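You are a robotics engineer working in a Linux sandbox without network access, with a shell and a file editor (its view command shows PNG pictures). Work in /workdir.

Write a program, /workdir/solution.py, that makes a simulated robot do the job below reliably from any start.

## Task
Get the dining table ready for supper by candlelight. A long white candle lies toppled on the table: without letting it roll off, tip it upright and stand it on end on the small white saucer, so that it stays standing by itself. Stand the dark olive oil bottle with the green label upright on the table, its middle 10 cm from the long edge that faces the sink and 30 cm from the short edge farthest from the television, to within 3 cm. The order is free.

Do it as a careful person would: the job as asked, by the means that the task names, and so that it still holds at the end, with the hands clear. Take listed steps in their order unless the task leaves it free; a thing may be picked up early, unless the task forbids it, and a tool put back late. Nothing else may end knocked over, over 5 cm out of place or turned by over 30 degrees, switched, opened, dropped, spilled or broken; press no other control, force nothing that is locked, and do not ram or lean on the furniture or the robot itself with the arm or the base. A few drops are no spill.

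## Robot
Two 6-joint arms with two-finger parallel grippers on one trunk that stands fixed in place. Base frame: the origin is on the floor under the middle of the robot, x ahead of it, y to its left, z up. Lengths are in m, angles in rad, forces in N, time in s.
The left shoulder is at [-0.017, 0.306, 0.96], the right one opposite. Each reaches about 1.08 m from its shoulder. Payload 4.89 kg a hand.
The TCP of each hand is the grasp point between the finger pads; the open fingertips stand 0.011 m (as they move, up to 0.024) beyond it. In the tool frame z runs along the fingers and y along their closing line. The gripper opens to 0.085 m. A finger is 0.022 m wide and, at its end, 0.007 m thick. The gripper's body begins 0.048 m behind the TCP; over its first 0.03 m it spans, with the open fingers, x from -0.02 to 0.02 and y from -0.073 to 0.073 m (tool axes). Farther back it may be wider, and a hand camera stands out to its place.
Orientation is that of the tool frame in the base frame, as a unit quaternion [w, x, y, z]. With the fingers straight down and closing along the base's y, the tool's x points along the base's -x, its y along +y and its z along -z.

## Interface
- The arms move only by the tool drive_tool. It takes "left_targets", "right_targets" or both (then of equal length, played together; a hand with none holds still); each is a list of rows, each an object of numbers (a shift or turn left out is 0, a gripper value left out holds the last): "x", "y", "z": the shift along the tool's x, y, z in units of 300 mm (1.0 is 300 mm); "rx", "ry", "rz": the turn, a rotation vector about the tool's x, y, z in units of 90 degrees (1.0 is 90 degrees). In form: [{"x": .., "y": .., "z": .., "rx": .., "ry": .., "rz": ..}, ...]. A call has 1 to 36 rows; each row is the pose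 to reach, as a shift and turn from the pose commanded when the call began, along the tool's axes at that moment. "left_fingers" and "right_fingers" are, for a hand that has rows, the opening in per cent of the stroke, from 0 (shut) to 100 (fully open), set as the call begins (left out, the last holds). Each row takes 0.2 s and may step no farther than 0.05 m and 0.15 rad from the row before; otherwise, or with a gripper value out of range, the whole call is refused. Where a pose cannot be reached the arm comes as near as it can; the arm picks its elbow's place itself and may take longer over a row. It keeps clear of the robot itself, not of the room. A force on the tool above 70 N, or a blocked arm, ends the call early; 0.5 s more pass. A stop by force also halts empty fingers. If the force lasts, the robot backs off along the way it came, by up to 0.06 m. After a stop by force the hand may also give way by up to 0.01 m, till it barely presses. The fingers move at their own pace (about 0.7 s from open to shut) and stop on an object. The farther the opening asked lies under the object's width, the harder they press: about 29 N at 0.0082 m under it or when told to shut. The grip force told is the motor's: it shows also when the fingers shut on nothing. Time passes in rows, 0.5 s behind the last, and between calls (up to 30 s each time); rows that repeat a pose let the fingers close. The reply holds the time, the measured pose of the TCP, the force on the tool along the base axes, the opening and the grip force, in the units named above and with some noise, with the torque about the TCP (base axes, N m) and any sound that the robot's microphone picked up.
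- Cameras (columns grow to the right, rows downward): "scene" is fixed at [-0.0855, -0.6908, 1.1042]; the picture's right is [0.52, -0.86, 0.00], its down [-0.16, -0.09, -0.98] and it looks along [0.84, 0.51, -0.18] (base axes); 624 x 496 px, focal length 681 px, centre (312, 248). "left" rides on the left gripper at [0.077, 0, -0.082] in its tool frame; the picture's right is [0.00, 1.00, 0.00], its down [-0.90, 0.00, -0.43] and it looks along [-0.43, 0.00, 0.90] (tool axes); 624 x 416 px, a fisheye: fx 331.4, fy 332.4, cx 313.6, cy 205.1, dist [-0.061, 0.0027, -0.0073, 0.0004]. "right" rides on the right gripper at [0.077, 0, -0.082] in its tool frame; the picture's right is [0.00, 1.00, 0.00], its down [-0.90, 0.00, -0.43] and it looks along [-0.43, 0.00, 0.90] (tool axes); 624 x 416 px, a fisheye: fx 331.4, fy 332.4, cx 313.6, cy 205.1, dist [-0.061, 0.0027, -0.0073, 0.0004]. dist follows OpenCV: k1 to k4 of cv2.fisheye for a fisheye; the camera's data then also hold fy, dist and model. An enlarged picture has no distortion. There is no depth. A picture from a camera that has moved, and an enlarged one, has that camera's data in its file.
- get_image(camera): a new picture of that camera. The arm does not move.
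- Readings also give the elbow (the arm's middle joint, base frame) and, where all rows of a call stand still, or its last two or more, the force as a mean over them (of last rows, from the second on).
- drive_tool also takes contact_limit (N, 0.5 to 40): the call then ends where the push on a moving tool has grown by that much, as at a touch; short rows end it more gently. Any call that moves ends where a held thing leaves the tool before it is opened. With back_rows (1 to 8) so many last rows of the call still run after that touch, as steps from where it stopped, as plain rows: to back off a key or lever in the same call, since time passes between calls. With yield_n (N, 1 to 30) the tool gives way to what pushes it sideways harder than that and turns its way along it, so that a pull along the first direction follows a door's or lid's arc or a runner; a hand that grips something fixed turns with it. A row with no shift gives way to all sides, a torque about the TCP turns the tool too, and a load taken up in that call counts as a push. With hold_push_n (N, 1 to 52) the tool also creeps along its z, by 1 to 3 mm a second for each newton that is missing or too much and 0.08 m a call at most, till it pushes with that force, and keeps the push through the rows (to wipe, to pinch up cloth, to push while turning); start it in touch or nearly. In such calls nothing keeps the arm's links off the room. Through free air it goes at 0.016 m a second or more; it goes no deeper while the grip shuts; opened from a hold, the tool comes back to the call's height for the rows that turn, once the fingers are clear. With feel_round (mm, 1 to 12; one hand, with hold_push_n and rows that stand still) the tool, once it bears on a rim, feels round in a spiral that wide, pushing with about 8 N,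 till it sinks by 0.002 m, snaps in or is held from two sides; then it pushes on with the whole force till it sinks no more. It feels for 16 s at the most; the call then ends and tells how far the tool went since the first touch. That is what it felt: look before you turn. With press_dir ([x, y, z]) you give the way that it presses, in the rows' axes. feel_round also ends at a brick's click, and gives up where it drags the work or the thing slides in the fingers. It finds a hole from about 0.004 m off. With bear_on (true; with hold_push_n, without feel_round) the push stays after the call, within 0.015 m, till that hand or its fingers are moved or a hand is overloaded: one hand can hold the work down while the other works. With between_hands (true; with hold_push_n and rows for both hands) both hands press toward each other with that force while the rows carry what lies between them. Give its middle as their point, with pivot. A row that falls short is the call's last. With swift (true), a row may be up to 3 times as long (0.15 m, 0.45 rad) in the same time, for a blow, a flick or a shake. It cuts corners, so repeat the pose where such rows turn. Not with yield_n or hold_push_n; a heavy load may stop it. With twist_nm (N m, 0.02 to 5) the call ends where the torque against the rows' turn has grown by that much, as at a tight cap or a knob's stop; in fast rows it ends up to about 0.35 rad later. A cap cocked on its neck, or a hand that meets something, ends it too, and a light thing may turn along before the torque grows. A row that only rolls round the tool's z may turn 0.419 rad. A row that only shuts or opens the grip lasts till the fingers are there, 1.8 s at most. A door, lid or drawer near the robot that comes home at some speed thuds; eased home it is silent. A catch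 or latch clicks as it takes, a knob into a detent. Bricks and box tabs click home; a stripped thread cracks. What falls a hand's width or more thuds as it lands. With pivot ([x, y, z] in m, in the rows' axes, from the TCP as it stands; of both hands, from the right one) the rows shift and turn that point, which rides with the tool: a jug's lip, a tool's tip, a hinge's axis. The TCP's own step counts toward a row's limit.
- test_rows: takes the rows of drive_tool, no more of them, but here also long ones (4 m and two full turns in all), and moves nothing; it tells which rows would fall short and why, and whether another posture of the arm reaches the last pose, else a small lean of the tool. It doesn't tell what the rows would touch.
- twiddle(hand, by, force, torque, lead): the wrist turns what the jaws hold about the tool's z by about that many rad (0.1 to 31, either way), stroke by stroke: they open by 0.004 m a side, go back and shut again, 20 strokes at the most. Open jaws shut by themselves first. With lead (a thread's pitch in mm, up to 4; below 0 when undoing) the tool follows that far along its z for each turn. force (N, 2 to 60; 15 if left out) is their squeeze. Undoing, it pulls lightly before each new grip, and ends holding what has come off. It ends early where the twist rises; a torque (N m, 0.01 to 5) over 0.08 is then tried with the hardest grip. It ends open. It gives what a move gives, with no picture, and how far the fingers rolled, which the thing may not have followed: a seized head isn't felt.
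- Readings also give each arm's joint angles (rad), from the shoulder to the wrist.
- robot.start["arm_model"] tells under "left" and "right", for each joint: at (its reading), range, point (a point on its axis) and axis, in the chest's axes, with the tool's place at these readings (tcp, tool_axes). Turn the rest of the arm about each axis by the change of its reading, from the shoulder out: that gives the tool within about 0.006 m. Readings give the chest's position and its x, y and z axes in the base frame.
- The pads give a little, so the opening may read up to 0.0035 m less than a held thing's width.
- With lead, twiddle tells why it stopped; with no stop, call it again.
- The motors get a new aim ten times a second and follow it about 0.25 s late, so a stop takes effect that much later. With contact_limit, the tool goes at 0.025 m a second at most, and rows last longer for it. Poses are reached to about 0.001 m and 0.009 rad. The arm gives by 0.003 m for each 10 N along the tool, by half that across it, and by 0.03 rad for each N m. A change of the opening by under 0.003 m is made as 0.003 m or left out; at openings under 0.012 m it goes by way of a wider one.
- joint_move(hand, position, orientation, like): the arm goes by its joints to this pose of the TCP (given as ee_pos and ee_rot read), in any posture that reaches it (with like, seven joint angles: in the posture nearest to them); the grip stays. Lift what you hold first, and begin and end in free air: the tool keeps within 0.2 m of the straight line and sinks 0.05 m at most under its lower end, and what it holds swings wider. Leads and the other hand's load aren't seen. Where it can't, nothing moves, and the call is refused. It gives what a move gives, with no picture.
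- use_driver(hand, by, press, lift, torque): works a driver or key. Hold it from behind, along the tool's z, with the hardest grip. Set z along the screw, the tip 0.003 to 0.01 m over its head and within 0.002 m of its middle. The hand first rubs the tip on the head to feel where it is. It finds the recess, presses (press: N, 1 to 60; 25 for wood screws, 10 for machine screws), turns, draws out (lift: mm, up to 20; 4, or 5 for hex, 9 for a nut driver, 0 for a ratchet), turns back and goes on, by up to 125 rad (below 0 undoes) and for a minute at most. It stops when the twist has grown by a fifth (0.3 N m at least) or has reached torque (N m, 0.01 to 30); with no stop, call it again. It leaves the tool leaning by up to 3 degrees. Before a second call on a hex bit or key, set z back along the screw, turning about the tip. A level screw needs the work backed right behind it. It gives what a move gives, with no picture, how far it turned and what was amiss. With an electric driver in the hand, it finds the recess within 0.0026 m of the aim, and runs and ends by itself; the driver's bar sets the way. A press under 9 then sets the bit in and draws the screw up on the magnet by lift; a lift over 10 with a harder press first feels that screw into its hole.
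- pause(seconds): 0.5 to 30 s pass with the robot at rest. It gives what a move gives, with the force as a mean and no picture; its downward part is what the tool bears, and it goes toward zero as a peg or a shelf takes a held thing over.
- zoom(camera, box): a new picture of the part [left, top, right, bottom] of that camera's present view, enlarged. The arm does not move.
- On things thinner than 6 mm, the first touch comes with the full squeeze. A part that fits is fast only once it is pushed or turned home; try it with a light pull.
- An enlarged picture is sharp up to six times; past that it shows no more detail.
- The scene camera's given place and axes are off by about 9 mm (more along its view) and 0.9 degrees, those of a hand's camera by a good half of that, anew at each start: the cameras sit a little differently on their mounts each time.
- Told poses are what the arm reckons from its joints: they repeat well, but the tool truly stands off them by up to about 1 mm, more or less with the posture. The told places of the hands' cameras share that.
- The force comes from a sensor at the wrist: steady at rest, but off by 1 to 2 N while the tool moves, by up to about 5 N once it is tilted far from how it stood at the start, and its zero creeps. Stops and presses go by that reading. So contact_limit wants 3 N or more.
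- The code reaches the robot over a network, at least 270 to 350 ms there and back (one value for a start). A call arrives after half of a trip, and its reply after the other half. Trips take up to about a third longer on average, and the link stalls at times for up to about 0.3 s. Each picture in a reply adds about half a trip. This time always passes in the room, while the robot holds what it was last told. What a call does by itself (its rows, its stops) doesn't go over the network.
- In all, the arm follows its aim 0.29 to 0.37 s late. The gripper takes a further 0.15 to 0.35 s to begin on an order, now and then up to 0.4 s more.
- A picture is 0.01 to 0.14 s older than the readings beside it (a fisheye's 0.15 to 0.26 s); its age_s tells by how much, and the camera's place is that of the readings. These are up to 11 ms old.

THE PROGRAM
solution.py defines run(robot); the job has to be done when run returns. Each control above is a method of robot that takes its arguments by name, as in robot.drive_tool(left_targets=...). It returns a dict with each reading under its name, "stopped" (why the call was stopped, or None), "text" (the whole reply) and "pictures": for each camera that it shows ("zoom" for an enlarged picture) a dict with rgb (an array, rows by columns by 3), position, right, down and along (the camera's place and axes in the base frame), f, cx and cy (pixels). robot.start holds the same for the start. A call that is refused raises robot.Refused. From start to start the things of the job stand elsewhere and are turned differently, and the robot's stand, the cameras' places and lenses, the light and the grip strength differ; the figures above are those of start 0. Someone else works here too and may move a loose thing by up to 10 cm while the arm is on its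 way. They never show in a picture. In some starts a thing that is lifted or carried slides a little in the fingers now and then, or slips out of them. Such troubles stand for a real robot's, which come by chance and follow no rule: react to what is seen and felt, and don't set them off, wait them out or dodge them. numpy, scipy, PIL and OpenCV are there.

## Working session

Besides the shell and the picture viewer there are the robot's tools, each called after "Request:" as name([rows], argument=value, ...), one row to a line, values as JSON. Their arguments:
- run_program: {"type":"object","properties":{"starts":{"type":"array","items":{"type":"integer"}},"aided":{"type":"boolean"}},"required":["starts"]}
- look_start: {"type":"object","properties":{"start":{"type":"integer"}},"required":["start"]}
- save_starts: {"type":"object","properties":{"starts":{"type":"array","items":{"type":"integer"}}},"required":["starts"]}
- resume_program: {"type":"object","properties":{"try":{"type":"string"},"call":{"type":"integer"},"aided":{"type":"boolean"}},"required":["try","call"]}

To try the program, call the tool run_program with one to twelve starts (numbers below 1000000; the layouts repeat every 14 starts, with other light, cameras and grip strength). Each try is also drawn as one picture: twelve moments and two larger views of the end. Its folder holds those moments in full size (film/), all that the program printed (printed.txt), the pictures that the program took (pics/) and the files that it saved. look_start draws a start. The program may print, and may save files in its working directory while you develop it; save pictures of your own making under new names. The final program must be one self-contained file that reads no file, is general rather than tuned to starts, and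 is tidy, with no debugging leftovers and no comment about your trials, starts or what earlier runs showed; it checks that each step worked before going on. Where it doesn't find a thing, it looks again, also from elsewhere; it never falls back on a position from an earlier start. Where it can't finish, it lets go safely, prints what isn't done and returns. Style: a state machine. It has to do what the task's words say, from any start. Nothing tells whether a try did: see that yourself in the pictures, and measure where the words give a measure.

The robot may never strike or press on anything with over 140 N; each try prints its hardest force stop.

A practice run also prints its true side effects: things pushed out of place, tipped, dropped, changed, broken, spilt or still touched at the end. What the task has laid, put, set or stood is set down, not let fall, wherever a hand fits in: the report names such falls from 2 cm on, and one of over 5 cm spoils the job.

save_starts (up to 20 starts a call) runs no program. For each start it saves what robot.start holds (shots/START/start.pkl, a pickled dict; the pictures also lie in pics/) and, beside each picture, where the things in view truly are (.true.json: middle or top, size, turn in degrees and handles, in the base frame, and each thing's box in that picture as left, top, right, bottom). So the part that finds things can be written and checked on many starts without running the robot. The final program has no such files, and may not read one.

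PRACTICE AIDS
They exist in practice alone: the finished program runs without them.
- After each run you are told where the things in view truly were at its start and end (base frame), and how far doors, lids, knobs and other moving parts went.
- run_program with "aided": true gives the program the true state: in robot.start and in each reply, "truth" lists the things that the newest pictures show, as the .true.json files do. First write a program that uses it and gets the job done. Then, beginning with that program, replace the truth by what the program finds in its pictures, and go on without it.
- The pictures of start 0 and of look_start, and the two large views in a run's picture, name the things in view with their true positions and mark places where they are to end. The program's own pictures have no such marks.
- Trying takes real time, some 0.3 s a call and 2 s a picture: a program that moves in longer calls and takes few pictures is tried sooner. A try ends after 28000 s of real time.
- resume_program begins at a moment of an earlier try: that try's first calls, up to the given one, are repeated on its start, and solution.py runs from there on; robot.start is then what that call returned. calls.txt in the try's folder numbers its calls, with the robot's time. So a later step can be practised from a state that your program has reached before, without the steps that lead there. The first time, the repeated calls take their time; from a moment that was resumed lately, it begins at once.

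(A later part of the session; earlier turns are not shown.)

```bash
cd /workdir; ls; ls runs | tail -20; cat runs/008_start13/out.txt; wc -l src/*.py
```

```text
arch.py
build.sh
cal.pkl
final.py
ov.py
pics
r0.txt
r1.txt
runs
sheet.py
shots
slips.py
solution.py
src
start0
t1.py
t2.py
t3.py
t_cal.py
t_kin.py
t_plan.py
t_rand.py
t_self.py
t_why.py
tr.py
tri.py
tv.py
vox.py
005_start3
005_start4
005_start5
005_start6
005_start7
005_start8
005_start9
006_start3
007_start12
007_start13
007_start15
007_start16
007_start20
007_start21
007_start25
007_start28
007_start4
007_start9
008_start13
008_start9
19 measure_table pics 0-3 b None [0.939, 0.402, 0.905] t1 c None [0.86, 0.27, 0.769] t0 s None [0.75, 0.23, 0.771] t0 w0.0852 F[-0.3, -0.1, 0.9]
      fit bottle_edges 5 moved [22 -4  0] lean 0.0 support 0.80
      fit saucer_edges 5 moved [-2  1  0] lean 0.0 support 0.93
      fit candle_edges 2 moved [24 -6  0] lean 0.0 support 0.07
      fit candle_edges 5 moved [-2  1  0] lean 90.0 support 0.95
      fit candle_edges 1 moved [0 1 0] lean 90.0 support 0.95
      wick_sign -0.22
42 inspect pics 3-11 b [-3  0  1] t1 c [-1  1  0] t0 s [0 0 0] t0 w0.0852 F[0.4, 0.5, 0.1]
      plan_candle 1.0
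      plan_bottle 1.0
      plan_bottle 1.0
      plan_candle 0.01
42 decide pics 11-11 b [-3  0  1] t1 c [-1  1  0] t0 s [0 0 0] t0 w0.0852 F[0.4, 0.5, 0.1]
      fit bottle_edges 2 moved [-1  0  0] lean 0.0 support 0.83
      fit saucer_edges 2 moved [ 1 -1  0] lean 0.0 support 1.00
      fit candle_edges 1 moved [0 1 0] lean 90.0 support 1.00
      fit bottle_edges 2 moved [2 0 0] lean 0.0 support 0.38
      fit saucer_edges 2 moved [ 1 -1  0] lean 0.0 support 1.00
      fit candle_edges 1 moved [0 0 0] lean 90.0 support 1.00
      fit bottle_edges 2 moved [-2 -3  0] lean 0.0 support 0.25
      fit saucer_edges 2 moved [ 1 -2  0] lean 0.0 support 1.00
      fit candle_edges 1 moved [0 0 0] lean 90.0 support 1.00
75 reach_candle pics 11-17 b [-3  0  1] t1 c [-1  1  0] t0 s [0 0 0] t0 w0.0464 F[-1.0, 1.1, 0.8]
86 pick_candle pics 17-17 b [-3  0  1] t1 c [-1  0  0] t1 s [0 0 0] t0 w0.018 F[-0.2, 1.1, 0.3]
101 tip_candle pics 17-17 b [-3  0  1] t1 c [0 0 0] t90 s [0 0 0] t0 w0.018 F[0.2, -0.6, 1.9]
      fit bottle_edges 2 moved [ 0 -1  0] lean 0.0 support 0.88
      fit saucer_edges 2 moved [-1  1  0] lean 0.0 support 0.96
      fit candle_edges 1 moved [1 0 0] lean 0.3 support 1.00
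      plan_standing 1.0
      fit bottle_edges 2 moved [1 1 0] lean 0.0 support 0.75
      fit saucer_edges 2 moved [-2  0  0] lean 0.0 support 0.84
      fit candle_edges 1 moved [ 1  0 -1] lean 1.3 support 0.88
106 bring_candle pics 17-23 b [-3  0  1] t1 c [0 0 0] t89 s [0 0 0] t0 w0.018 F[-0.2, -0.9, 1.8]
      fit bottle_edges 2 moved [1 1 0] lean 0.0 support 0.75
      fit saucer_edges 2 moved [0 0 0] lean 0.0 support 0.92
      fit candle_edges 1 moved [0 0 0] lean 1.2 support 0.83
129 stand_candle pics 23-26 b [-3  0  1] t1 c [-2  2  0] t90 s [0 0 0] t0 w0.046 F[0.3, -1.2, 1.7]
      fit bottle_edges 5 moved [21 -4  0] lean 0.0 support 0.84
      fit saucer_edges 5 moved [-2  1  0] lean 0.0 support 0.88
      fit candle_edges 2 moved [2 1 0] lean 0.0 support 0.85
154 inspect pics 26-33 b [-2  0  1] t1 c [-1  0  0] t90 s [0 0 0] t0 w0.0848 F[0.1, -0.6, 0.3]
      plan_bottle 1.0
154 decide pics 33-33 b [-2  0  1] t1 c [-1  0  0] t90 s [0 0 0] t0 w0.0848 F[0.1, -0.6, 0.3]
      fit bottle_edges 2 moved [0 0 0] lean 0.0 support 0.88
      fit saucer_edges 2 moved [ 0 -2  0] lean 0.0 support 0.69
      fit bottle_edges 1 moved [ 3 -2  0] lean 0.0 support 0.82
      fit bottle_edges 2 moved [-1  0  0] lean 0.0 support 0.86
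      fit saucer_edges 2 moved [ 0 -2  0] lean 0.0 support 1.00
      fit bottle_edges 1 moved [0 0 0] lean 0.0 support 0.85
      fit bottle_edges 2 moved [-1  1  0] lean 0.0 support 0.80
      fit saucer_edges 2 moved [ 0 -3  0] lean 0.0 support 1.00
      fit bottle_edges 1 moved [-1  1  0] lean 0.0 support 0.67
174 reach_bottle pics 33-39 b [-3  1  1] t1 c [-1  0  0] t90 s [0 0 0] t0 w0.0848 F[-0.5, -1.1, 1.9]
      fit bottle_edges 1 moved [-4  2  0] lean 0.0 support 0.54
184 pick_bottle pics 39-40 b [-2  1  2] t1 c [-1  0  0] t90 s [0 0 0] t0 w0.0612 F[-0.6, -1.7, -6.0]
      fit saucer_edges 1 moved [ 0 -3  0] lean 0.0 support 1.00
      fit saucer_edges 1 moved [ 0 -3  0] lean 0.0 support 1.00
196 carry_bottle pics 40-42 b [-4  2 -1] t0 c [-1  0  0] t90 s [0 0 0] t0 w0.0608 F[0.0, -1.0, -6.2]
carry_bottle: the hand was stopped: stopped in row 4 (left hand): the force on the tool changed by as much as was asked; the commanded pose now lies on the row's line, as far along as the tool got
      fit bottle_edges 2 moved [0 1 0] lean 0.0 support 0.82
      fit saucer_edges 2 moved [ 0 -2  0] lean 0.0 support 1.00
214 recover pics 42-44 b [-3  0  0] t0 c [-1  0  0] t90 s [0 0 0] t0 w0.0852 F[-0.2, -0.8, 1.1]
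      fit bottle_edges 5 moved [ 16 -15   0] lean 0.0 support 0.84
      fit saucer_edges 5 moved [-2  1  0] lean 0.0 support 0.88
      fit candle_edges 2 moved [2 1 0] lean 0.0 support 0.82
238 inspect pics 44-51 b [-2  1  0] t0 c [-1  0  0] t90 s [0 0 0] t0 w0.0852 F[0.1, 0.1, 0.9]
      plan_bottle 1.0
238 decide pics 51-51 b [-2  1  0] t0 c [-1  0  0] t90 s [0 0 0] t0 w0.0852 F[0.1, 0.1, 0.9]
      fit bottle_edges 2 moved [0 0 0] lean 0.0 support 0.86
      fit saucer_edges 2 moved [ 1 -2  0] lean 0.0 support 0.80
      fit bottle_edges 1 moved [0 0 0] lean 0.0 support 0.90
      fit bottle_edges 2 moved [0 0 0] lean 0.0 support 0.86
      fit saucer_edges 2 moved [ 0 -3  0] lean 0.0 support 1.00
      fit bottle_edges 1 moved [1 0 0] lean 0.0 support 0.90
      fit bottle_edges 2 moved [0 1 0] lean 0.0 support 0.85
      fit saucer_edges 2 moved [ 0 -3  0] lean 0.0 support 1.00
      fit bottle_edges 1 moved [0 1 0] lean 0.0 support 0.89
259 reach_bottle pics 51-57 b [-2  1  0] t0 c [-1  0  0] t90 s [0 0 0] t0 w0.0852 F[-0.1, -0.7, 2.4]
      fit bottle_edges 1 moved [0 0 0] lean 0.0 support 0.77
268 pick_bottle pics 57-58 b [ -1   1 -15] t0 c [-1  0  0] t90 s [0 0 0] t0 w0.0616 F[-0.4, -0.5, -1.0]
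the bottle has slid in the fingers
276 regrip_bottle pics 58-58 b [-1  1  0] t0 c [-1  0  0] t90 s [0 0 0] t0 w0.0852 F[0.2, -1.3, 1.6]
      fit bottle_edges 1 moved [1 0 0] lean 0.0 support 0.77
286 pick_bottle pics 58-59 b [-1  1  1] t0 c [-1  0  0] t90 s [0 0 0] t0 w0.0616 F[-0.6, -1.0, -6.8]
      fit saucer_edges 1 moved [ 0 -3  0] lean 0.0 support 1.00
291 carry_bottle pics 59-60 b [-1  1  0] t0 c [-1  0  0] t90 s [0 0 0] t0 w0.0616 F[-0.5, -0.7, -5.9]
308 set_bottle pics 60-60 b [-2  1  0] t0 c [-1  0  0] t90 s [0 0 0] t0 w0.0852 F[-0.2, -1.2, 1.0]
      fit bottle_edges 5 moved [ 17 -14   0] lean 0.0 support 0.84
      fit saucer_edges 5 moved [-2  1  0] lean 0.0 support 0.92
      fit candle_edges 2 moved [2 1 0] lean 0.0 support 0.85
331 inspect pics 60-67 b [-1  1  0] t0 c [-1  0  0] t90 s [0 0 0] t0 w0.0852 F[0.3, -0.7, 0.2]
331 decide pics 67-67 b [-1  1  0] t0 c [-1  0  0] t90 s [0 0 0] t0 w0.0852 F[0.3, -0.7, 0.2]
Done: standing the candle on the saucer
Done: standing the bottle in its place
saucer in table frame [0.1019 0.1046 0.0113] yaw -0.16 top 0.7597
  288 src/10_geometry.py
  141 src/20_motion.py
  227 src/30_vision.py
  173 src/40_things.py
  224 src/50_plans.py
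  424 src/60_job.py
  145 src/dev_aided.py
   55 src/dev_log.py
 1677 total
```

```bash
cd /workdir; cat src/60_job.py
```

```text
# ------------------------------------------------------------------ the job

MOST_ROUNDS, MOST_SETBACKS = 12, 10
# Rounds of looks at the table: the place looked at (table frame), and each look's yaw and slant (degrees).
ROUNDS = (((0.15, 0.20), ((-80, 17), (0, 6), (80, 17), (0, 30))),
          ((0.22, 0.25), ((-50, 30), (50, 30), (-110, 8), (0, 15))),
          ((0.25, 0.45), ((-60, 15), (60, 15), (20, 35), (-20, 5))))


class Job:
    """The state machine. Each state does one step, checks it, and returns the next state."""

    def __init__(self, robot):
        self.body = Body(robot)
        self.eyes = Eyes(self.body)
        self.layout = Layout()
        self.hand = self.watcher = None    # one hand works, the other lends its camera
        self.surveyed = False              # whether the things on the table have been looked for
        self.first_views = []              # pictures from which cameras and table are measured
        self.plan = None
        self.holding = None                # "bottle" or "candle"
        self.hold = None                   # the held candle in the tool frame
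        self.trail = []                    # poses by which the held candle has come from the table
        self.idle_load = 0.0               # what the wrist reads while the table bears the bottle
        self.rounds = self.setbacks = 0

    def run(self):
        state = self.measure_table
        while state is not None:
            try:
                state = state()
            except (Setback, self.body.robot.Refused) as setback:
                print(f"{state.__name__}: {setback}")
                self.setbacks += 1
                state = self.recover if self.setbacks < MOST_SETBACKS + 3 else None
        for name, done in (("standing the candle on the saucer", self.candle_done()),
                           ("standing the bottle in its place", self.bottle_done())):
            print(f"{'Done' if done else 'NOT done'}: {name}")

    # -------------------------------------------------------------- helpers

    @property
    def arm(self):
        return self.body.arms[self.hand]

    def other_arm(self, hand):
        return self.body.spheres(HANDS[hand == "left"])

    def space(self, hand, *but):
        return Space(self.layout.table, self.other_arm(hand), self.layout.things(*but) if self.surveyed else None)

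    def try_travel(self, hand, goal):
        path = route(self.body.arms[hand], self.space(hand), self.body.aim[hand], goal, self.body.opening(hand))
        if path is not None:
            self.body.follow(hand, path, FREE)
        return path is not None

    def travel(self, goal):
        if not self.try_travel(self.hand, goal):
            raise Setback("there is no free way")

    def look_from(self, hand, target, yaw, slant, height=0.46):
        """A list with the picture taken from about there, or an empty one if the hand can't get there."""
        arm = self.body.arms[hand]
        for pull in np.arange(0, 0.3, 0.03):
            station = shifted(camera_pose(target, yaw, np.radians(slant), height), pull * unit(flat(arm.base - target)))
            if self.space(hand).merit(arm, station[None], STROKE) > 0.3 and self.try_travel(hand, station):
                return [self.eyes.look(hand)]
        return []

    def post_watcher(self, swing=0.0, slant=52):
        """Put the idle hand where it sees the working hand from the side."""
        middle = apply(self.layout.table, (0.15, 0.18, 0))
        across = bearing(middle - self.arm.base) + np.sign(self.arm.base[1]) * (np.pi / 2 - swing)
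        return self.look_from(self.watcher, middle, across, slant)

    def table_grid(self):
        grid = level_grid(apply(self.layout.table, (0.25, 0.38, 0)), 0.48, GRID_STEP)
        return grid, self.layout.inset(grid) > 0

    def shade(self, views):
        """Mark in the views what the bottle hides."""
        for view in views if self.layout.bottle is not None else ():
            view.hide_behind(self.layout.bottle.at(np.linspace(0.02, 0.27, 14)), np.full(14, BOTTLE_RADIUS + 0.004))
        return views

    def candle_done(self):
        candle, saucer = self.layout.candle, self.layout.saucer
        return (self.holding is None and candle is not None and saucer is not None and candle.lean < 0.1
                and norm(flat(candle.foot - saucer.foot)) < 0.035)

    def bottle_done(self):
        bottle = self.layout.bottle
        return (self.holding is None and bottle is not None and bottle.lean < 0.1
                and norm(flat(bottle.foot - self.layout.goal)) < 0.022)

    def follow_things(self, views, *but):
        """Note where bottle and saucer are now, if someone has moved them. Returns the names of the moved."""
        moved = []
        for name, edges, find in (("bottle", bottle_edges, find_standing_bottle), ("saucer", saucer_edges, find_saucer)):
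            known = getattr(self.layout, name)
            if name not in but and known is not None and known.lean < 0.1:
                near, support = fit_standing(views, edges, known.foot, 0.012)
                if support < 0.6 or norm(near.foot - known.foot) > 0.012:
                    found = find(views, *self.table_grid(), sure=0.75)
                    if found is not None and norm(found.foot - known.foot) > 0.02:
                        setattr(self.layout, name, found)
                        moved.append(name)
            if name == "bottle" and name not in but:
                self.shade(views)
        return moved

    def look_ahead(self):
        """The working hand's picture, after making sure with both cameras that the way is as planned."""
        views = [self.eyes.look(self.hand), self.eyes.look(self.watcher)]
        own = copy.deepcopy(views[0])
        moved = self.follow_things(views)
        if moved:
            raise Setback(f"the {moved[0]} has been moved")
        return own

    # -------------------------------------------------------------- looking

    def measure_table(self):
        """From high up, find the table's corner, and from it the hand that will work."""
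        for hand in HANDS:
            self.body.move_by(hand, UP * max(HEADROOM + 0.09 - self.body.aim[hand][2, 3], 0))
        views = []
        for ahead, aside in ((0.80, 0.0), (0.85, 0.2), (0.85, -0.2), (1.0, 0.0)):
            middle = np.array([ahead, aside, TABLE_HEIGHT])
            for hand, side in sorted(zip(HANDS, (1, -1)), key=lambda pair: -pair[1] * aside):
                views += self.look_from(hand, middle + (0, 0.12 * side, 0), -0.3 * side, 35, 0.5)
            table = measure_table(views, middle, self.eyes.mounts)
            if table is not None:
                break
        else:
            raise Setback("the table's corner is not in sight")
        self.layout.table, self.first_views = table, views
        middle = apply(table, (0.2, 0.2, 0))
        self.hand, self.watcher = sorted(HANDS, key=lambda hand: norm(middle - self.body.arms[hand].base))
        self.first_views += self.post_watcher()
        return self.inspect

    def inspect(self):
        """Look at the table from several sides until bottle, saucer and candle are found."""
        self.body.grip(self.hand, STROKE)
        for place, looks in ROUNDS:
            middle = apply(self.layout.table, (*place, 0))
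            views = []
            for yaw, slant in looks:
                views += self.look_from(self.hand, middle, bearing(middle - self.arm.base) + np.radians(yaw), slant)
            if len(views) < 2:
                continue
            views.append(self.eyes.look(self.watcher))
            if not self.surveyed:
                table = measure_table(self.first_views + views, middle, self.eyes.mounts)
                if table is None:
                    continue
                self.layout.table = table
            if self.find_things(views):
                break
        if not self.surveyed:
            raise Setback("the table's edges don't show")
        return self.decide

    def find_things(self, views):
        """Fill the layout from views whose last two cameras are still in place. Returns whether all was found."""
        layout, area = self.layout, self.table_grid()
        self.surveyed = True
        layout.bottle = find_standing_bottle(views, *area)
        layout.saucer = find_saucer(self.shade(views), *area)
        layout.candle = None
        if layout.saucer is not None:
            near = self.shade([self.eyes.zoom(view, layout.saucer.at(0.07), 0.13) for view in views[-2:]])
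            layout.candle = first_sure([fit_standing(near, candle_edges, layout.saucer.at(SAUCER_FLOOR), 0.024)], 0.6)
        if layout.candle is None:
            layout.candle = self.wick_on_top(views[-2], find_lying_candle(views, *area))
        return None not in (layout.bottle, layout.saucer, layout.candle)

    def wick_on_top(self, view, candle):
        """The lying candle with its axis toward the wick, or None if a close look doesn't bear it out."""
        if candle is None:
            return None
        middle, sign = candle.at(CANDLE_LENGTH / 2), 0.0
        for yaw in (None, 0.0, 0.8, -0.8):
            views = [view] if yaw is None else self.look_from(self.hand, middle, bearing(middle - self.arm.base) + yaw, 8, 0.42)
            for near in self.shade([self.eyes.zoom(view, middle, 0.11) for view in views]):
                seen, support = fit_lying_candle([near], candle)
                sign = wick_sign(near, seen) if support > 0.6 else 0.0
            if abs(sign) > 0.08:
                return candle if sign > 0 else Rod(candle.at(CANDLE_LENGTH), -candle.axis)
        return None

    def decide(self):
        """Choose the next thing to move, so that the other one can still be moved afterwards."""
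        layout, other = self.layout, self.other_arm(self.hand)
        self.rounds += 1
        if self.rounds > MOST_ROUNDS or self.setbacks >= MOST_SETBACKS or layout.bottle is None:
            return None
        candle_due = None not in (layout.candle, layout.saucer) and not self.candle_done()
        choices = []
        if candle_due:
            merit, plan = plan_candle(self.arm, other, layout)
            if plan is not None and not self.bottle_done():
                after = replace(layout, candle=Rod(layout.saucer.at(SAUCER_FLOOR), UP))
                merit = min(merit, plan_bottle(self.arm, other, after, bottle_goal(after))[0])
            choices.append((merit, plan, self.reach_candle))
        if not self.bottle_done():
            merit, plan = plan_bottle(self.arm, other, layout, bottle_goal(layout))
            if plan is not None and candle_due:
                merit = min(merit, plan_candle(self.arm, other, replace(layout, bottle=Rod(plan["track"][-1], UP)))[0])
            choices.append((merit, plan, self.reach_bottle))
        if candle_due and max(choice[0] for choice in choices) < 0.2:
            choices.append((*plan_aside(self.arm, other, layout), self.reach_bottle))
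        _, self.plan, state = max((choice for choice in choices if choice[1] is not None),
                                  key=lambda choice: choice[0], default=(0, None, None))
        return state

    # -------------------------------------------------------------- the candle

    def reach_candle(self):
        """Come down over the candle in steps, making sure before each that it is still there."""
        layout, hold = self.layout, self.plan["hold"]
        self.body.grip(self.hand, self.plan["opening"])
        self.travel(candle_grasp(layout.candle, hold, CANDLE_STANDOFF))
        for back in (0.05, 0.012, 0.012):
            seen, support = fit_lying_candle([self.look_ahead()], layout.candle)
            if support < 0.6 or norm(seen.at([0, CANDLE_LENGTH]) - layout.candle.at([0, CANDLE_LENGTH])).max() > 0.010:
                raise Setback("the candle is not where it was")
            layout.candle = seen
            self.body.follow(self.hand, [candle_grasp(seen, hold, back)], CAREFUL)
        return self.pick_candle

    def pick_candle(self):
        """Feel for the table with the fingertips, rise just clear of it and grip."""
        self.hold = self.plan["hold"]
        grasp = candle_grasp(self.layout.candle, self.hold)
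        if not self.body.touch_down(self.hand, 0.026, 0.0007, 4) or self.body.aim[self.hand][2, 3] > grasp[2, 3] + 0.005:
            raise Setback("the fingers did not come down on the table")
        self.body.move_by(self.hand, UP * 0.0035)
        if abs(self.body.grip(self.hand, 0) - 2 * CANDLE_RADIUS) > 0.004:
            raise Setback("the fingers did not close on the candle")
        self.holding, self.trail = "candle", [self.body.aim[self.hand]]
        return self.tip_candle

    def carry_candle(self, poses):
        for part in np.array_split(poses, int(np.ceil(len(poses) / 6))):
            self.trail.append(self.body.aim[self.hand])
            stopped = self.body.try_follow(self.hand, part, LADEN)
            if self.body.opening(self.hand) < 2 * CANDLE_RADIUS - 0.006:
                raise Setback("the candle has slipped out")
            if stopped:
                raise Setback(f"the hand was stopped: {stopped}")

    def see_held_candle(self):
        """See from the side how the candle sits in the fingers, and whether the saucer is still in its place."""
        tool = self.body.measured(self.hand)
        guess = self.hold.moved(tool)
        for swing in (None, 0.35, -0.3, 0.0):
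            views = [self.eyes.look(self.watcher)] if swing is None else self.post_watcher(swing, 48)
            for view in views:
                self.follow_things([view, self.eyes.look(self.hand)])
                near = self.shade([self.eyes.zoom(view, guess.at(CANDLE_LENGTH / 2), 0.13)])
                seen, support = fit_held_candle(near, guess, tool)
                if support > 0.6:
                    self.hold = seen.moved(np.linalg.inv(tool))
                    return seen
        raise Setback("the candle is not to be seen in the fingers")

    def tip_candle(self):
        tipping = candle_tipping(self.layout.candle, self.hold, self.plan["stage"], self.plan["yaw"])
        self.carry_candle(tipping[:1])
        self.carry_candle(tipping[1:])
        return self.bring_candle

    def bring_candle(self):
        """Bring the candle over the saucer's middle, until it is seen to hang plumb there."""
        for _ in range(6):
            seen = self.see_held_candle()
            target = self.layout.saucer.at(CANDLE_HOVER)
            if seen.lean < np.radians(1.5) and norm(flat(seen.foot - target)) < 0.005:
                return self.stand_candle
            righted = candle_pose(self.hold, flat(seen.foot) + UP * target[2], bearing(self.body.aim[self.hand][:3, 1]) - np.pi / 2)
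            _, plan = plan_standing(self.arm, self.other_arm(self.hand), self.layout, self.hold, righted)
            if plan is None:
                raise Setback("the saucer can't be reached")
            self.carry_candle(np.array([righted, candle_pose(self.hold, target, plan["yaw"])]))
        raise Setback("the candle won't stay plumb in the fingers")

    def stand_candle(self):
        """Lower the candle till the saucer is felt, and let go only if it stands plumb on the saucer's floor."""
        def foot_height():
            return self.hold.moved(self.body.measured(self.hand)).foot[2] - self.layout.top - SAUCER_FLOOR

        self.body.move_by(self.hand, UP * min(0.010 - foot_height(), 0))
        touched = self.body.touch_down(self.hand, 0.020, 0.0005, 3)
        seen = self.see_held_candle()
        if not touched or foot_height() > 0.007 or seen.lean > np.radians(3) or norm(flat(seen.foot - self.layout.saucer.foot)) > 0.016:
            self.body.move_by(self.hand, UP * 0.03)
            self.setbacks += 1
            if self.setbacks >= MOST_SETBACKS:
                raise Setback("the candle does not come to stand")
            return self.bring_candle
        self.body.grip(self.hand, 2 * CANDLE_RADIUS + 0.008)
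        self.holding, self.layout.candle = None, seen
        self.body.grip(self.hand, CANDLE_OPENING)
        self.body.move_by(self.hand, -CANDLE_RETREAT * unit(flat(self.body.aim[self.hand][:3, 2])))
        return self.inspect

    # -------------------------------------------------------------- the bottle

    def reach_bottle(self):
        """Come at the bottle from the side in steps, making sure before each that it is still there."""
        layout, yaw, dip = self.layout, self.plan["yaws"][0], self.plan["dip"]
        self.travel(bottle_pose(layout.bottle.foot, yaw, dip, BOTTLE_STANDOFF))
        for back in (0.13, 0.07, 0.0):
            seen, support = fit_standing([self.look_ahead()], bottle_edges, layout.bottle.foot, 0.015)
            if support < 0.5 or norm(seen.foot - layout.bottle.foot) > 0.016:
                raise Setback("the bottle is not where it was")
            layout.bottle = Rod((seen.foot + layout.bottle.foot) / 2, UP)
            self.body.follow(self.hand, [bottle_pose(layout.bottle.foot, yaw, dip, back)], CAREFUL)
        return self.pick_bottle

    def pick_bottle(self):
        """Grip the bottle and lift it just clear of the table; its weight shows that it has come along."""
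        seen, support = fit_standing([self.eyes.look(self.hand)], bottle_edges, self.layout.bottle.foot, 0.010)
        if support < 0.4 or norm(seen.foot - self.layout.bottle.foot) > 0.012:
            raise Setback("the bottle is not between the fingers")
        self.idle_load = self.body.load(self.hand)
        if abs(self.body.grip(self.hand, 0) - 2 * BOTTLE_RADIUS) > 0.005:
            raise Setback("the fingers did not close on the bottle")
        self.holding = "bottle"
        self.body.move_by(self.hand, UP * BOTTLE_LIFT)
        return self.carry_bottle if self.bears_bottle() else self.regrip_bottle

    def bears_bottle(self):
        return self.body.load(self.hand) - self.idle_load > 0.6 * BOTTLE_WEIGHT

    def grip_on_bottle(self):
        """Yaw and dip of the working hand, and the place on the table under the bottle that it holds."""
        tool = self.body.aim[self.hand]
        foot = flat(tool[:3, 3] + 0.003 * tool[:3, 2]) + UP * self.layout.top
        return bearing(tool[:3, 2]), -np.arcsin(tool[2, 2]), foot

    def carry_bottle(self):
        """Carry the bottle to its place a stretch at a time; it is never dragged if it slides in the fingers."""
        goal, kept = self.plan["track"][-1], self.layout.saucer
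        for _ in range(20):
            yaw, dip, foot = self.grip_on_bottle()
            if norm(flat(foot - goal)) < 0.003:
                return self.set_bottle
            self.layout.bottle = Rod(foot, UP)
            if self.follow_things(self.shade([self.eyes.look(self.watcher)]), "bottle"):
                raise Setback("the saucer has been moved")
            carry = bottle_carry(self.plan["track"], self.plan["yaws"], dip)
            here = np.argmin(norm(flat(carry[:, :3, 3] - foot)))
            stopped = self.body.try_follow(self.hand, carry[here:][:9][1:] if here + 1 < len(carry) else carry[-1:], LADEN, contact_limit=5)
            if not self.bears_bottle():
                return self.regrip_bottle
            if stopped:
                raise Setback(f"the hand was stopped: {stopped}")
        raise Setback("the bottle does not get to its place")

    def put_down_bottle(self):
        """Lower the bottle until the table bears it, and open the fingers."""
        for _ in range(5):
            if not self.bears_bottle():
                break
            self.body.touch_down(self.hand, BOTTLE_LIFT + 0.006, 0.001, 4)
            self.body.move_by(self.hand, -UP * 0.0012)
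        else:
            raise Setback("the table does not take the bottle's weight")
        self.layout.bottle = Rod(self.grip_on_bottle()[2], UP)
        self.body.grip(self.hand, STROKE)
        self.holding = None

    def regrip_bottle(self):
        """The bottle has slid down onto the table: let go, and take it again at the right height."""
        print("the bottle has slid in the fingers")
        self.setbacks += 1
        self.put_down_bottle()
        if self.setbacks >= MOST_SETBACKS:
            return self.recover
        yaw, dip, foot = self.grip_on_bottle()
        self.body.follow(self.hand, [bottle_pose(foot, yaw, dip)], CAREFUL)
        return self.pick_bottle

    def set_bottle(self):
        self.put_down_bottle()
        yaw, dip, foot = self.grip_on_bottle()
        self.body.follow(self.hand, [bottle_pose(foot, yaw, dip, BOTTLE_RETREAT)], CAREFUL)
        return self.inspect

    # -------------------------------------------------------------- after a setback

    def recover(self):
        """Put down what the hand holds, rise clear of the things, and take a new look."""
        if self.hand is None:
            return self.measure_table if self.setbacks < 2 else None
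        if self.holding == "bottle":
            self.put_down_bottle()
        if self.holding == "candle":
            if self.body.opening(self.hand) > CANDLE_RADIUS:
                self.body.follow(self.hand, [*self.trail[:1:-1], shifted(self.trail[0], UP * 0.02)], LADEN)
                self.body.touch_down(self.hand, 0.026, 0.0007, 4)
            self.holding = None
        if self.body.opening(self.hand) < self.plan_opening():
            self.body.grip(self.hand, self.plan_opening())
        here = self.body.aim[self.hand]
        heights = [height for height in np.arange(0.04, self.layout.top + 0.36 - here[2, 3], 0.04)
                   if self.arm.leeway(self.arm.joints(polyline(here, shifted(here, UP * height)))).min() > 0.03]
        self.body.move_by(self.hand, UP * max(heights, default=0))
        if self.surveyed:
            self.follow_things([self.eyes.look(hand) for hand in HANDS])
        return self.inspect

    def plan_opening(self):
        return (self.plan or {}).get("opening", STROKE)


def run(robot):
    Job(robot).run()
```

```bash
cd /workdir; cat src/10_geometry.py src/20_motion.py
```

```text
import copy
import itertools
from dataclasses import dataclass, replace

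import cv2
import numpy as np
from scipy.ndimage import map_coordinates
from scipy.optimize import least_squares
from scipy.spatial.transform import Rotation

UP = np.array([0.0, 0.0, 1.0])
HANDS = ("left", "right")

# The things of the job (m).
CANDLE_LENGTH, CANDLE_RADIUS = 0.150, 0.009
SAUCER_RADIUS, SAUCER_RIM, SAUCER_FLOOR = 0.060, 0.022, 0.004
BOTTLE_RADIUS, BOTTLE_HEIGHT = 0.031, 0.292
BOTTLE_WEIGHT = 8.5    # N
LABEL = (0.080, 0.145)
BOTTLE_GOAL = (0.30, 0.10)

# Furniture and clutter to keep out of, as boxes (low corner, high corner) in the table's frame:
# x along the long edge on the sink's side, y along the short edge, z up from the top.
KEEP_OUT = np.array([
    [(0.42, 0.00, -0.1), (0.60, 0.92, 0.03)],      # flat things on the table
    [(0.58, 0.00, -0.1), (1.40, 0.92, 0.34)],      # tall things on the table
    [(-0.90, 1.00, -0.8), (1.40, 1.60, 1.50)],     # fridge and cupboards
    [(0.00, -1.40, -0.8), (2.00, -0.68, 0.20)],    # sink unit
])
# The arched backs of the two nearest chairs: the top of the arch, and the way that the chair faces.
CHAIRS = (((-0.403, 0.360, 0.245), (1, 0, 0)), ((0.570, -0.133, 0.245), (0, 1, 0)))
TABLE_HEIGHT = 0.76    # about; it is measured before anything is touched
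HEADROOM = 1.07        # above this height nothing stands on or round the table


class Setback(Exception):
    """A step did not go as planned."""


# ------------------------------------------------------------------ geometry

def norm(v):
    return np.linalg.norm(v, axis=-1)


def unit(v):
    v = np.asarray(v, float)
    return v / np.maximum(norm(v), 1e-12)[..., None]


def flat(v):
    return np.asarray(v, float) * (1, 1, 0)


def heading(angle):
    return np.stack([np.cos(angle), np.sin(angle), np.zeros_like(angle)], -1)


def bearing(v):
    return np.arctan2(v[..., 1], v[..., 0])


def wrap(angle):
    return (angle + np.pi) % (2 * np.pi) - np.pi


def pose(position, axes):
    out = np.eye(4)
    out[:3, :3], out[:3, 3] = axes, position
    return out


def shifted(start, by):
    return pose(start[:3, 3] + by, start[:3, :3])


def apply(frame, points):
    return np.asarray(points, float) @ frame[:3, :3].T + frame[:3, 3]


def turn(rotvec):
    return Rotation.from_rotvec(rotvec).as_matrix()


def turn_between(a, b):
    """Rotation vector, in the axes of pose a, that leads to pose b."""
    return Rotation.from_matrix(np.swapaxes(a[..., :3, :3], -1, -2) @ b[..., :3, :3]).as_rotvec()


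def tool_axes(yaw, dip):
    """Fingers point along `yaw`, `dip` below level, and close level; the camera trails below."""
    z = heading(yaw) * np.cos(dip) - UP * np.sin(dip)
    y = np.cross(UP, heading(yaw))
    return np.column_stack([np.cross(y, z), y, z])


def blend(a, b, share):
    return pose(a[:3, 3] + share * (b[:3, 3] - a[:3, 3]), a[:3, :3] @ turn(share * turn_between(a, b)))


def polyline(*corners, step=0.015, swing=0.08):
    """Closely spaced poses on straight lines through the given poses."""
    out = [corners[0]]
    for a, b in zip(corners, corners[1:]):
        count = int(np.ceil(max(norm(b[:3, 3] - a[:3, 3]) / step, norm(turn_between(a, b)) / swing, 1)))
        out += [blend(a, b, (k + 1) / count) for k in range(count)]
    return np.array(out)


def capsule_distance(points, capsules):
    """Distance of points from the nearest of the capsules, each given as (end, end, radius)."""
    a, b, radius = (np.array(part) for part in zip(*capsules))
    span, offset = b - a, points[..., None, :] - a
    along = np.clip(np.sum(offset * span, -1) / np.maximum(np.sum(span * span, -1), 1e-12), 0, 1)
    return (norm(offset - along[..., None] * span) - radius).min(-1)


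@dataclass
class Rod:
    """The axis of a long round thing: the middle of its foot and the way to its top."""
    foot: np.ndarray
    axis: np.ndarray

    def at(self, height):
        return self.foot + np.multiply.outer(height, self.axis)

    def moved(self, frame):
        return Rod(apply(frame, self.foot), frame[:3, :3] @ self.axis)

    @property
    def lean(self):
        return np.arccos(np.clip(self.axis[2], -1, 1))


# ------------------------------------------------------------------ the robot's shape

def fingertip_reach(opening):
    """How far the fingertips stand beyond the TCP; they swing outward as the hand closes."""
    return 0.024 - 0.013 * ((opening / 2 - 0.005) / 0.0375) ** 2


def hand_spheres(opening):
    """Spheres (x, y, z, radius) in the tool frame that cover the hand. The first six are the pads."""
    tip, half = fingertip_reach(opening), opening / 2
    pads = [(0, side * (half + 0.006), tip - back, 0.012) for side in (-1, 1) for back in (0.010, 0.022, 0.034)]
    links = [(0, side * y, z, 0.021) for side in (-1, 1)
             for y, z in ((half + 0.014, tip - 0.050), (0.036 + half / 2, tip - 0.075), (0.048, -0.090))]
    body = [(0, 0, -0.072, 0.028), (0, 0, -0.105, 0.043), (0, 0, -0.140, 0.043), (0, 0, -0.175, 0.043),
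            (0.081, 0, -0.091, 0.021), (0.052, 0, -0.106, 0.014), (-0.044, 0, -0.090, 0.029)]
    return np.array(pads + links + body)


HAND, WRIST, FOREARM, UPPER_ARM = slice(6, 19), slice(19, 33), slice(34, 45), slice(51, None, 2)
PEDESTAL = ((-0.10, -0.55, 0.0), (0.17, 0.55, 0.80))


class Arm:
    """Kinematics of one arm, in its elbow-up posture."""

    def __init__(self, hand, start):
        model = start["arm_model"][hand]
        point = np.array(model["point"]) + start["chest position"]
        lateral = np.array(model["axis"][1])
        self.hand = hand
        self.sense = np.sign(model["axis"][0][2])
        self.limits = np.delete(np.array(model["range"]), 2, axis=0)
        self.base = np.array([point[0, 0], point[0, 1], point[1, 2]])
        self.upper_offset, self.fore_offset, self.wrist_offset = (point[[1, 4, 5]] - self.base) @ lateral
        in_plane = point - np.outer((point - self.base) @ lateral, lateral)
        self.upper, self.fore = norm(in_plane[3] - in_plane[1]), norm(in_plane[4] - in_plane[3])
        self.link = abs((point[6] - point[5]) @ model["axis"][5])
        self.tool = abs((np.array(model["tcp"]) + start["chest position"] - point[5]) @ model["axis"][6])

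    def joints(self, poses):
        """Joint angles for tool poses; NaN where a pose is out of reach."""
        x, z = poses[..., :3, 0], poses[..., :3, 2]
        wrist = poses[..., :3, 3] - self.tool * z - self.base
        with np.errstate(invalid="ignore"):
            swing = bearing(wrist) - np.arcsin(self.wrist_offset / norm(wrist[..., :2]))
            out, side = heading(swing), heading(swing + np.pi / 2)
            link = unit(np.cross(z, side))
            reach = wrist - self.link * link
            r, h = np.sum(reach * out, -1), reach[..., 2]
            elbow = np.arccos((r * r + h * h - self.upper ** 2 - self.fore ** 2) / (2 * self.upper * self.fore))
        lift = np.arctan2(r, h) - np.arctan2(self.fore * np.sin(elbow), self.upper + self.fore * np.cos(elbow))
        pitch = lift + elbow + np.arctan2(link[..., 2], np.sum(link * out, -1))
        middle = self.limits[3].mean()
        bend = np.arccos(np.clip(self.sense * np.sum(z * side, -1), -1, 1))
        roll = self.sense * np.arctan2(np.sum(np.cross(x, link) * z, -1), -np.sum(link * x, -1))
        return np.stack([self.sense * swing, lift, elbow, middle + wrap(pitch - middle), bend, roll], -1)

    def skeleton(self, q):
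        """Elbow and wrist in the arm's plane, the plane's normal, the wrist's link and the tool's pose."""
        out, side = heading(self.sense * q[..., 0]), heading(self.sense * q[..., 0] + np.pi / 2)
        lift, elbow, pitch, bend, roll = (q[..., k, None] for k in range(1, 6))
        knee = self.base + self.upper * (np.sin(lift) * out + np.cos(lift) * UP)
        wrist = knee + self.fore * (np.sin(lift + elbow) * out + np.cos(lift + elbow) * UP)
        link = np.cos(lift + elbow - pitch) * out - np.sin(lift + elbow - pitch) * UP
        z = np.sin(bend) * np.cross(side, link) + self.sense * np.cos(bend) * side
        x = -np.cos(roll) * link - self.sense * np.sin(roll) * np.cross(z, link)
        poses = np.zeros(q.shape[:-1] + (4, 4))
        poses[..., :3, :] = np.stack(
            [x, np.cross(z, x), z, wrist + self.wrist_offset * side + self.link * link + self.tool * z], -1)
        poses[..., 3, 3] = 1
        return knee, wrist, side, link, poses

    def poses(self, q):
        return self.skeleton(q)[-1]

    def spheres(self, q, opening):
        """Centres and radii of spheres that cover hand and arm; the hand's come first."""
        knee, wrist, side, link, poses = self.skeleton(q)
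        hand = hand_spheres(opening)
        cuff = wrist + self.wrist_offset * side
        hub = cuff + self.link * link
        z = poses[..., :3, 2]
        tubes = [(hub + 0.03 * z, hub - 0.02 * z, 0.043, 3),
                 (hub, cuff - 0.02 * link, 0.043, 5),
                 (cuff, wrist - 0.015 * self.sense * side, 0.043, 6),
                 (wrist + self.fore_offset * side, knee + self.fore_offset * side, 0.044, 12),
                 (knee, knee + self.upper_offset * side, 0.062, 4),
                 (knee + self.upper_offset * side, self.base + self.upper_offset * side, 0.053, 16)]
        centres = [hand[:, :3] @ np.swapaxes(poses[..., :3, :3], -1, -2) + poses[..., None, :3, 3]]
        centres += [np.moveaxis(np.linspace(a, b, count), 0, -2) for a, b, _, count in tubes]
        radii = [hand[:, 3]] + [np.full(count, radius) for _, _, radius, count in tubes]
        return np.concatenate(centres, -2), np.concatenate(radii)

    def leeway(self, q):
        """Distance (rad) from the joints' limits and from the stretched or folded postures."""
        limits = np.minimum(q - self.limits[:, 0], self.limits[:, 1] - q).min(-1)
        awkward = np.minimum(q[..., 2] - 0.25, np.minimum(q[..., 4] - 0.30, 3 * (2.48 - q[..., 4])))
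        return np.nan_to_num(np.minimum(limits, awkward), nan=-1.0)


class Space:
    """What an arm has to keep clear of: the furniture, the other arm and some round things.

    While the table or the things on it are not known (None), the arm has to stay above all of them.
    """

    def __init__(self, table, other_arm, things):
        self.table, self.other_arm, self.unknown = table, other_arm, things is None
        self.capsules = list(things or ())
        for top, facing in CHAIRS if table is not None else ():
            angles = np.linspace(0, np.pi, 9)
            across = np.concatenate([[0.165], 0.165 * np.cos(angles), [-0.165]])
            drop = np.concatenate([[0.5], 0.2 - 0.2 * np.sin(angles), [0.5]])
            arch = apply(table, top + np.outer(across, np.cross(UP, facing)) + np.outer(drop, 0.12 * np.array(facing) - UP))
            self.capsules += [(a, b, 0.014) for a, b in zip(arch, arch[1:])]

    def distance(self, points):
        """Distance of points from the nearest obstacle other than the table."""
        local = apply(np.linalg.inv(self.table), points)
        gaps = [norm(local - np.clip(local, low, high)) for low, high in KEEP_OUT]
        return np.min(gaps + [capsule_distance(points, self.capsules)], axis=0)

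    def clearance(self, arm, q, opening, pads_on_table=False):
        """Least gap between the arm and the obstacles, for each posture."""
        centres, radii = arm.spheres(np.nan_to_num(q), opening)
        gaps = np.full(centres.shape[:-1], np.inf)
        if self.table is not None:
            # The table's top is known so well that a gap to it counts double.
            above = norm(np.maximum(apply(np.linalg.inv(self.table), centres) * (-1, -1, 1), 0)) - radii
            above[..., :6 if pads_on_table else 0] = np.inf
            gaps = np.minimum(self.distance(centres) - radii, 2 * above)
        if self.unknown:
            gaps = np.minimum(gaps, np.maximum(centres[..., 2] - HEADROOM, 0.3 - norm(flat(centres - arm.base))) - radii)

        def apart(these, those, their_radii):
            return (norm(centres[..., these, None, :] - those) - radii[these, None] - their_radii).min((-1, -2))

        others, other_radii = self.other_arm
        outer = centres[..., WRIST.start:FOREARM.start + 4, :]
        own = np.minimum.reduce([
            apart(HAND, centres[..., None, FOREARM, :], radii[FOREARM]) + 0.008,
            apart(WRIST, centres[..., None, UPPER_ARM, :], radii[UPPER_ARM]),
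            (norm(outer - np.clip(outer, *PEDESTAL)) - 0.044).min(-1)])
        return np.minimum.reduce([gaps.min(-1), apart(slice(0, None, 2), others[::2], other_radii[::2]) - 0.03,
                                  3 * (own - 0.045)])

    def merit(self, arm, poses, opening, pads_on_table=False):
        """How comfortably the arm follows a path: 1 at best, below 0 where it can't."""
        q = arm.joints(poses)
        leeway = arm.leeway(q).min()
        if leeway < 0.03 or (len(q) > 1 and np.abs(np.diff(q, axis=0)).max() > 0.8):
            return -1.0
        gap = self.clearance(arm, q, opening, pads_on_table).min()
        return min((gap - 0.004) / 0.05, leeway / 0.3, 1.0)


# ------------------------------------------------------------------ moving

STROKE = 0.085
FREE, CAREFUL, LADEN = (0.040, 0.12), (0.015, 0.06), (0.016, 0.07)    # m and rad in one row


def eased(poses, pace):
    """Split a path into calls whose rows start and end softly."""
    moves = norm(np.diff(poses[:, :3, 3], axis=0)) / pace[0]
    turns = norm(turn_between(poses[:-1], poses[1:])) / pace[1]
    rows = np.concatenate([[0], np.cumsum(np.maximum(moves, turns) + 1e-9)])
    calls = int(np.ceil(rows[-1] / min(30, 2.8 / pace[1])))
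    for call in range(calls):
        count = int(np.ceil(rows[-1] / calls)) + 4
        speed = np.minimum(np.minimum(np.arange(count), np.arange(count)[::-1]) + 1, 3)
        marks = (call + np.cumsum(speed) / speed.sum()) * rows[-1] / calls
        places = np.interp(marks, rows, np.arange(len(rows)))
        index = np.minimum(places.astype(int), len(poses) - 2)
        yield [blend(poses[k], poses[k + 1], place - k) for k, place in zip(index, places)]


class Body:
    """The robot's two hands: their last readings and the poses they were last sent to."""

    def __init__(self, robot):
        self.robot, self.readings = robot, dict(robot.start)
        self.arms = {hand: Arm(hand, robot.start) for hand in HANDS}
        self.aim = {hand: self.measured(hand) for hand in HANDS}

    def measured(self, hand):
        w, x, y, z = self.readings[f"{hand}_ee_rot"]
        return pose(self.readings[f"{hand}_ee_pos"], Rotation.from_quat([x, y, z, w]).as_matrix())

    def opening(self, hand):
        return self.readings[f"{hand}_width"]

    def joints(self, hand):
        return self.arms[hand].joints(self.measured(hand))

    def spheres(self, hand):
        return self.arms[hand].spheres(self.joints(hand), self.opening(hand))

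    def pause(self, seconds):
        self.readings.update(self.robot.pause(seconds=seconds))

    def load(self, hand):
        """The steady downward force on the hand (N)."""
        self.pause(0.6)
        return -self.readings[f"{hand}_contact_force"][2]

    def send(self, hand, poses, opening=None, **options):
        """One call that leads through the poses. Returns why it was stopped, or None."""
        rows = []
        for target in poses:
            shift = apply(np.linalg.inv(self.aim[hand]), target[:3, 3]) / 0.3
            spin = turn_between(self.aim[hand], target) / (np.pi / 2)
            rows.append(dict(zip(("x", "y", "z", "rx", "ry", "rz"), map(float, (*shift, *spin)))))
        if opening is not None:
            options[f"{hand}_fingers"] = float(np.clip(100 * opening / STROKE, 0, 100))
        reply = self.robot.drive_tool(**{f"{hand}_targets": rows}, **options)
        self.readings.update(reply)
        reached = self.measured(hand)
        short = norm(reached[:3, 3] - poses[-1][:3, 3]) > 0.008 or norm(turn_between(reached, poses[-1])) > 0.06
        self.aim[hand] = reached if reply["stopped"] or short else poses[-1]
        return reply["stopped"] or ("the arm fell short" if short else None)

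    def try_follow(self, hand, poses, pace, **options):
        """Go along a path that begins where the hand is. Returns why it was stopped, or None."""
        for rows in eased(polyline(self.aim[hand], *poses), pace):
            stopped = self.send(hand, rows, **options)
            if stopped:
                return stopped
        return None

    def follow(self, hand, poses, pace):
        stopped = self.try_follow(hand, poses, pace)
        if stopped:
            raise Setback(f"the {hand} hand was stopped: {stopped}")

    def move_by(self, hand, shift):
        self.follow(hand, [shifted(self.aim[hand], shift)], CAREFUL)

    def grip(self, hand, opening):
        """Set the fingers and wait until they are there."""
        self.send(hand, [self.aim[hand]] * 4, opening)
        for _ in range(4):
            before = self.opening(hand)
            self.pause(0.5)
            if abs(self.opening(hand) - before) < 0.0008:
                break
        return self.opening(hand)

    def touch_down(self, hand, depth, step, force):
        """Sink by `step` a row until something is felt. Returns whether it was, within `depth`."""
        left = int(np.ceil(depth / step))
        while left > 0:
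            rows = [shifted(self.aim[hand], -UP * step * (k + 1)) for k in range(min(left, 36))]
            if self.send(hand, rows, contact_limit=force):
                return True
            left -= len(rows)
        return False


def route(arm, space, start, goal, opening):
    """Poses that lead through free air from one pose to another, or None."""
    ends = arm.joints(np.array([start, goal]))
    if np.isnan(ends).any() or arm.leeway(ends[1]) < 0.03:
        return None
    end_gaps = space.clearance(arm, ends, opening)
    least_leeway = min(arm.leeway(ends).min(), 0.05) - 0.01

    def line(a, b):
        return np.linspace(a, b, int(np.abs(b - a).max() / 0.04) + 2)

    def rise(at, height):
        return arm.joints(polyline(at, shifted(at, UP * height)))

    def rate(path):
        if arm.leeway(path).min() < least_leeway:
            return -np.inf
        way = np.concatenate([[0], np.cumsum(norm(np.diff(arm.poses(path)[:, :3, 3], axis=0)))])
        allowed = np.minimum(end_gaps[0] + 0.3 * way, end_gaps[1] + 0.3 * (way[-1] - way))
        gaps = space.clearance(arm, path, opening)
        if (gaps < np.minimum(allowed - 0.01, 0.015)).any():
            return -np.inf
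        return -np.maximum(np.minimum(allowed, 0.10) - gaps, 0).max() - 0.03 * way[-1]

    options = []
    for up, down in itertools.product((0.0, 0.08, 0.16, 0.26), repeat=2):
        first, last = rise(start, up), rise(goal, down)[::-1]
        if not np.isnan(first).any() and not np.isnan(last).any():
            options.append(np.concatenate([first, line(first[-1], last[0]), last]))
    rates = [rate(path) for path in options]
    if not np.isfinite(rates).any():
        draws = np.random.default_rng(0).normal(size=(150, 6)) * (0.3, 0.4, 0.4, 0.5, 0.3, 0.5)
        vias = ends.mean(0) + draws - (0, 0.25, 0.1, 0, 0, 0)
        options = [np.concatenate([line(ends[0], via), line(via, ends[1])]) for via in vias]
        rates = [rate(path) for path in options]
    return arm.poses(options[int(np.argmax(rates))]) if np.isfinite(rates).any() else None
```

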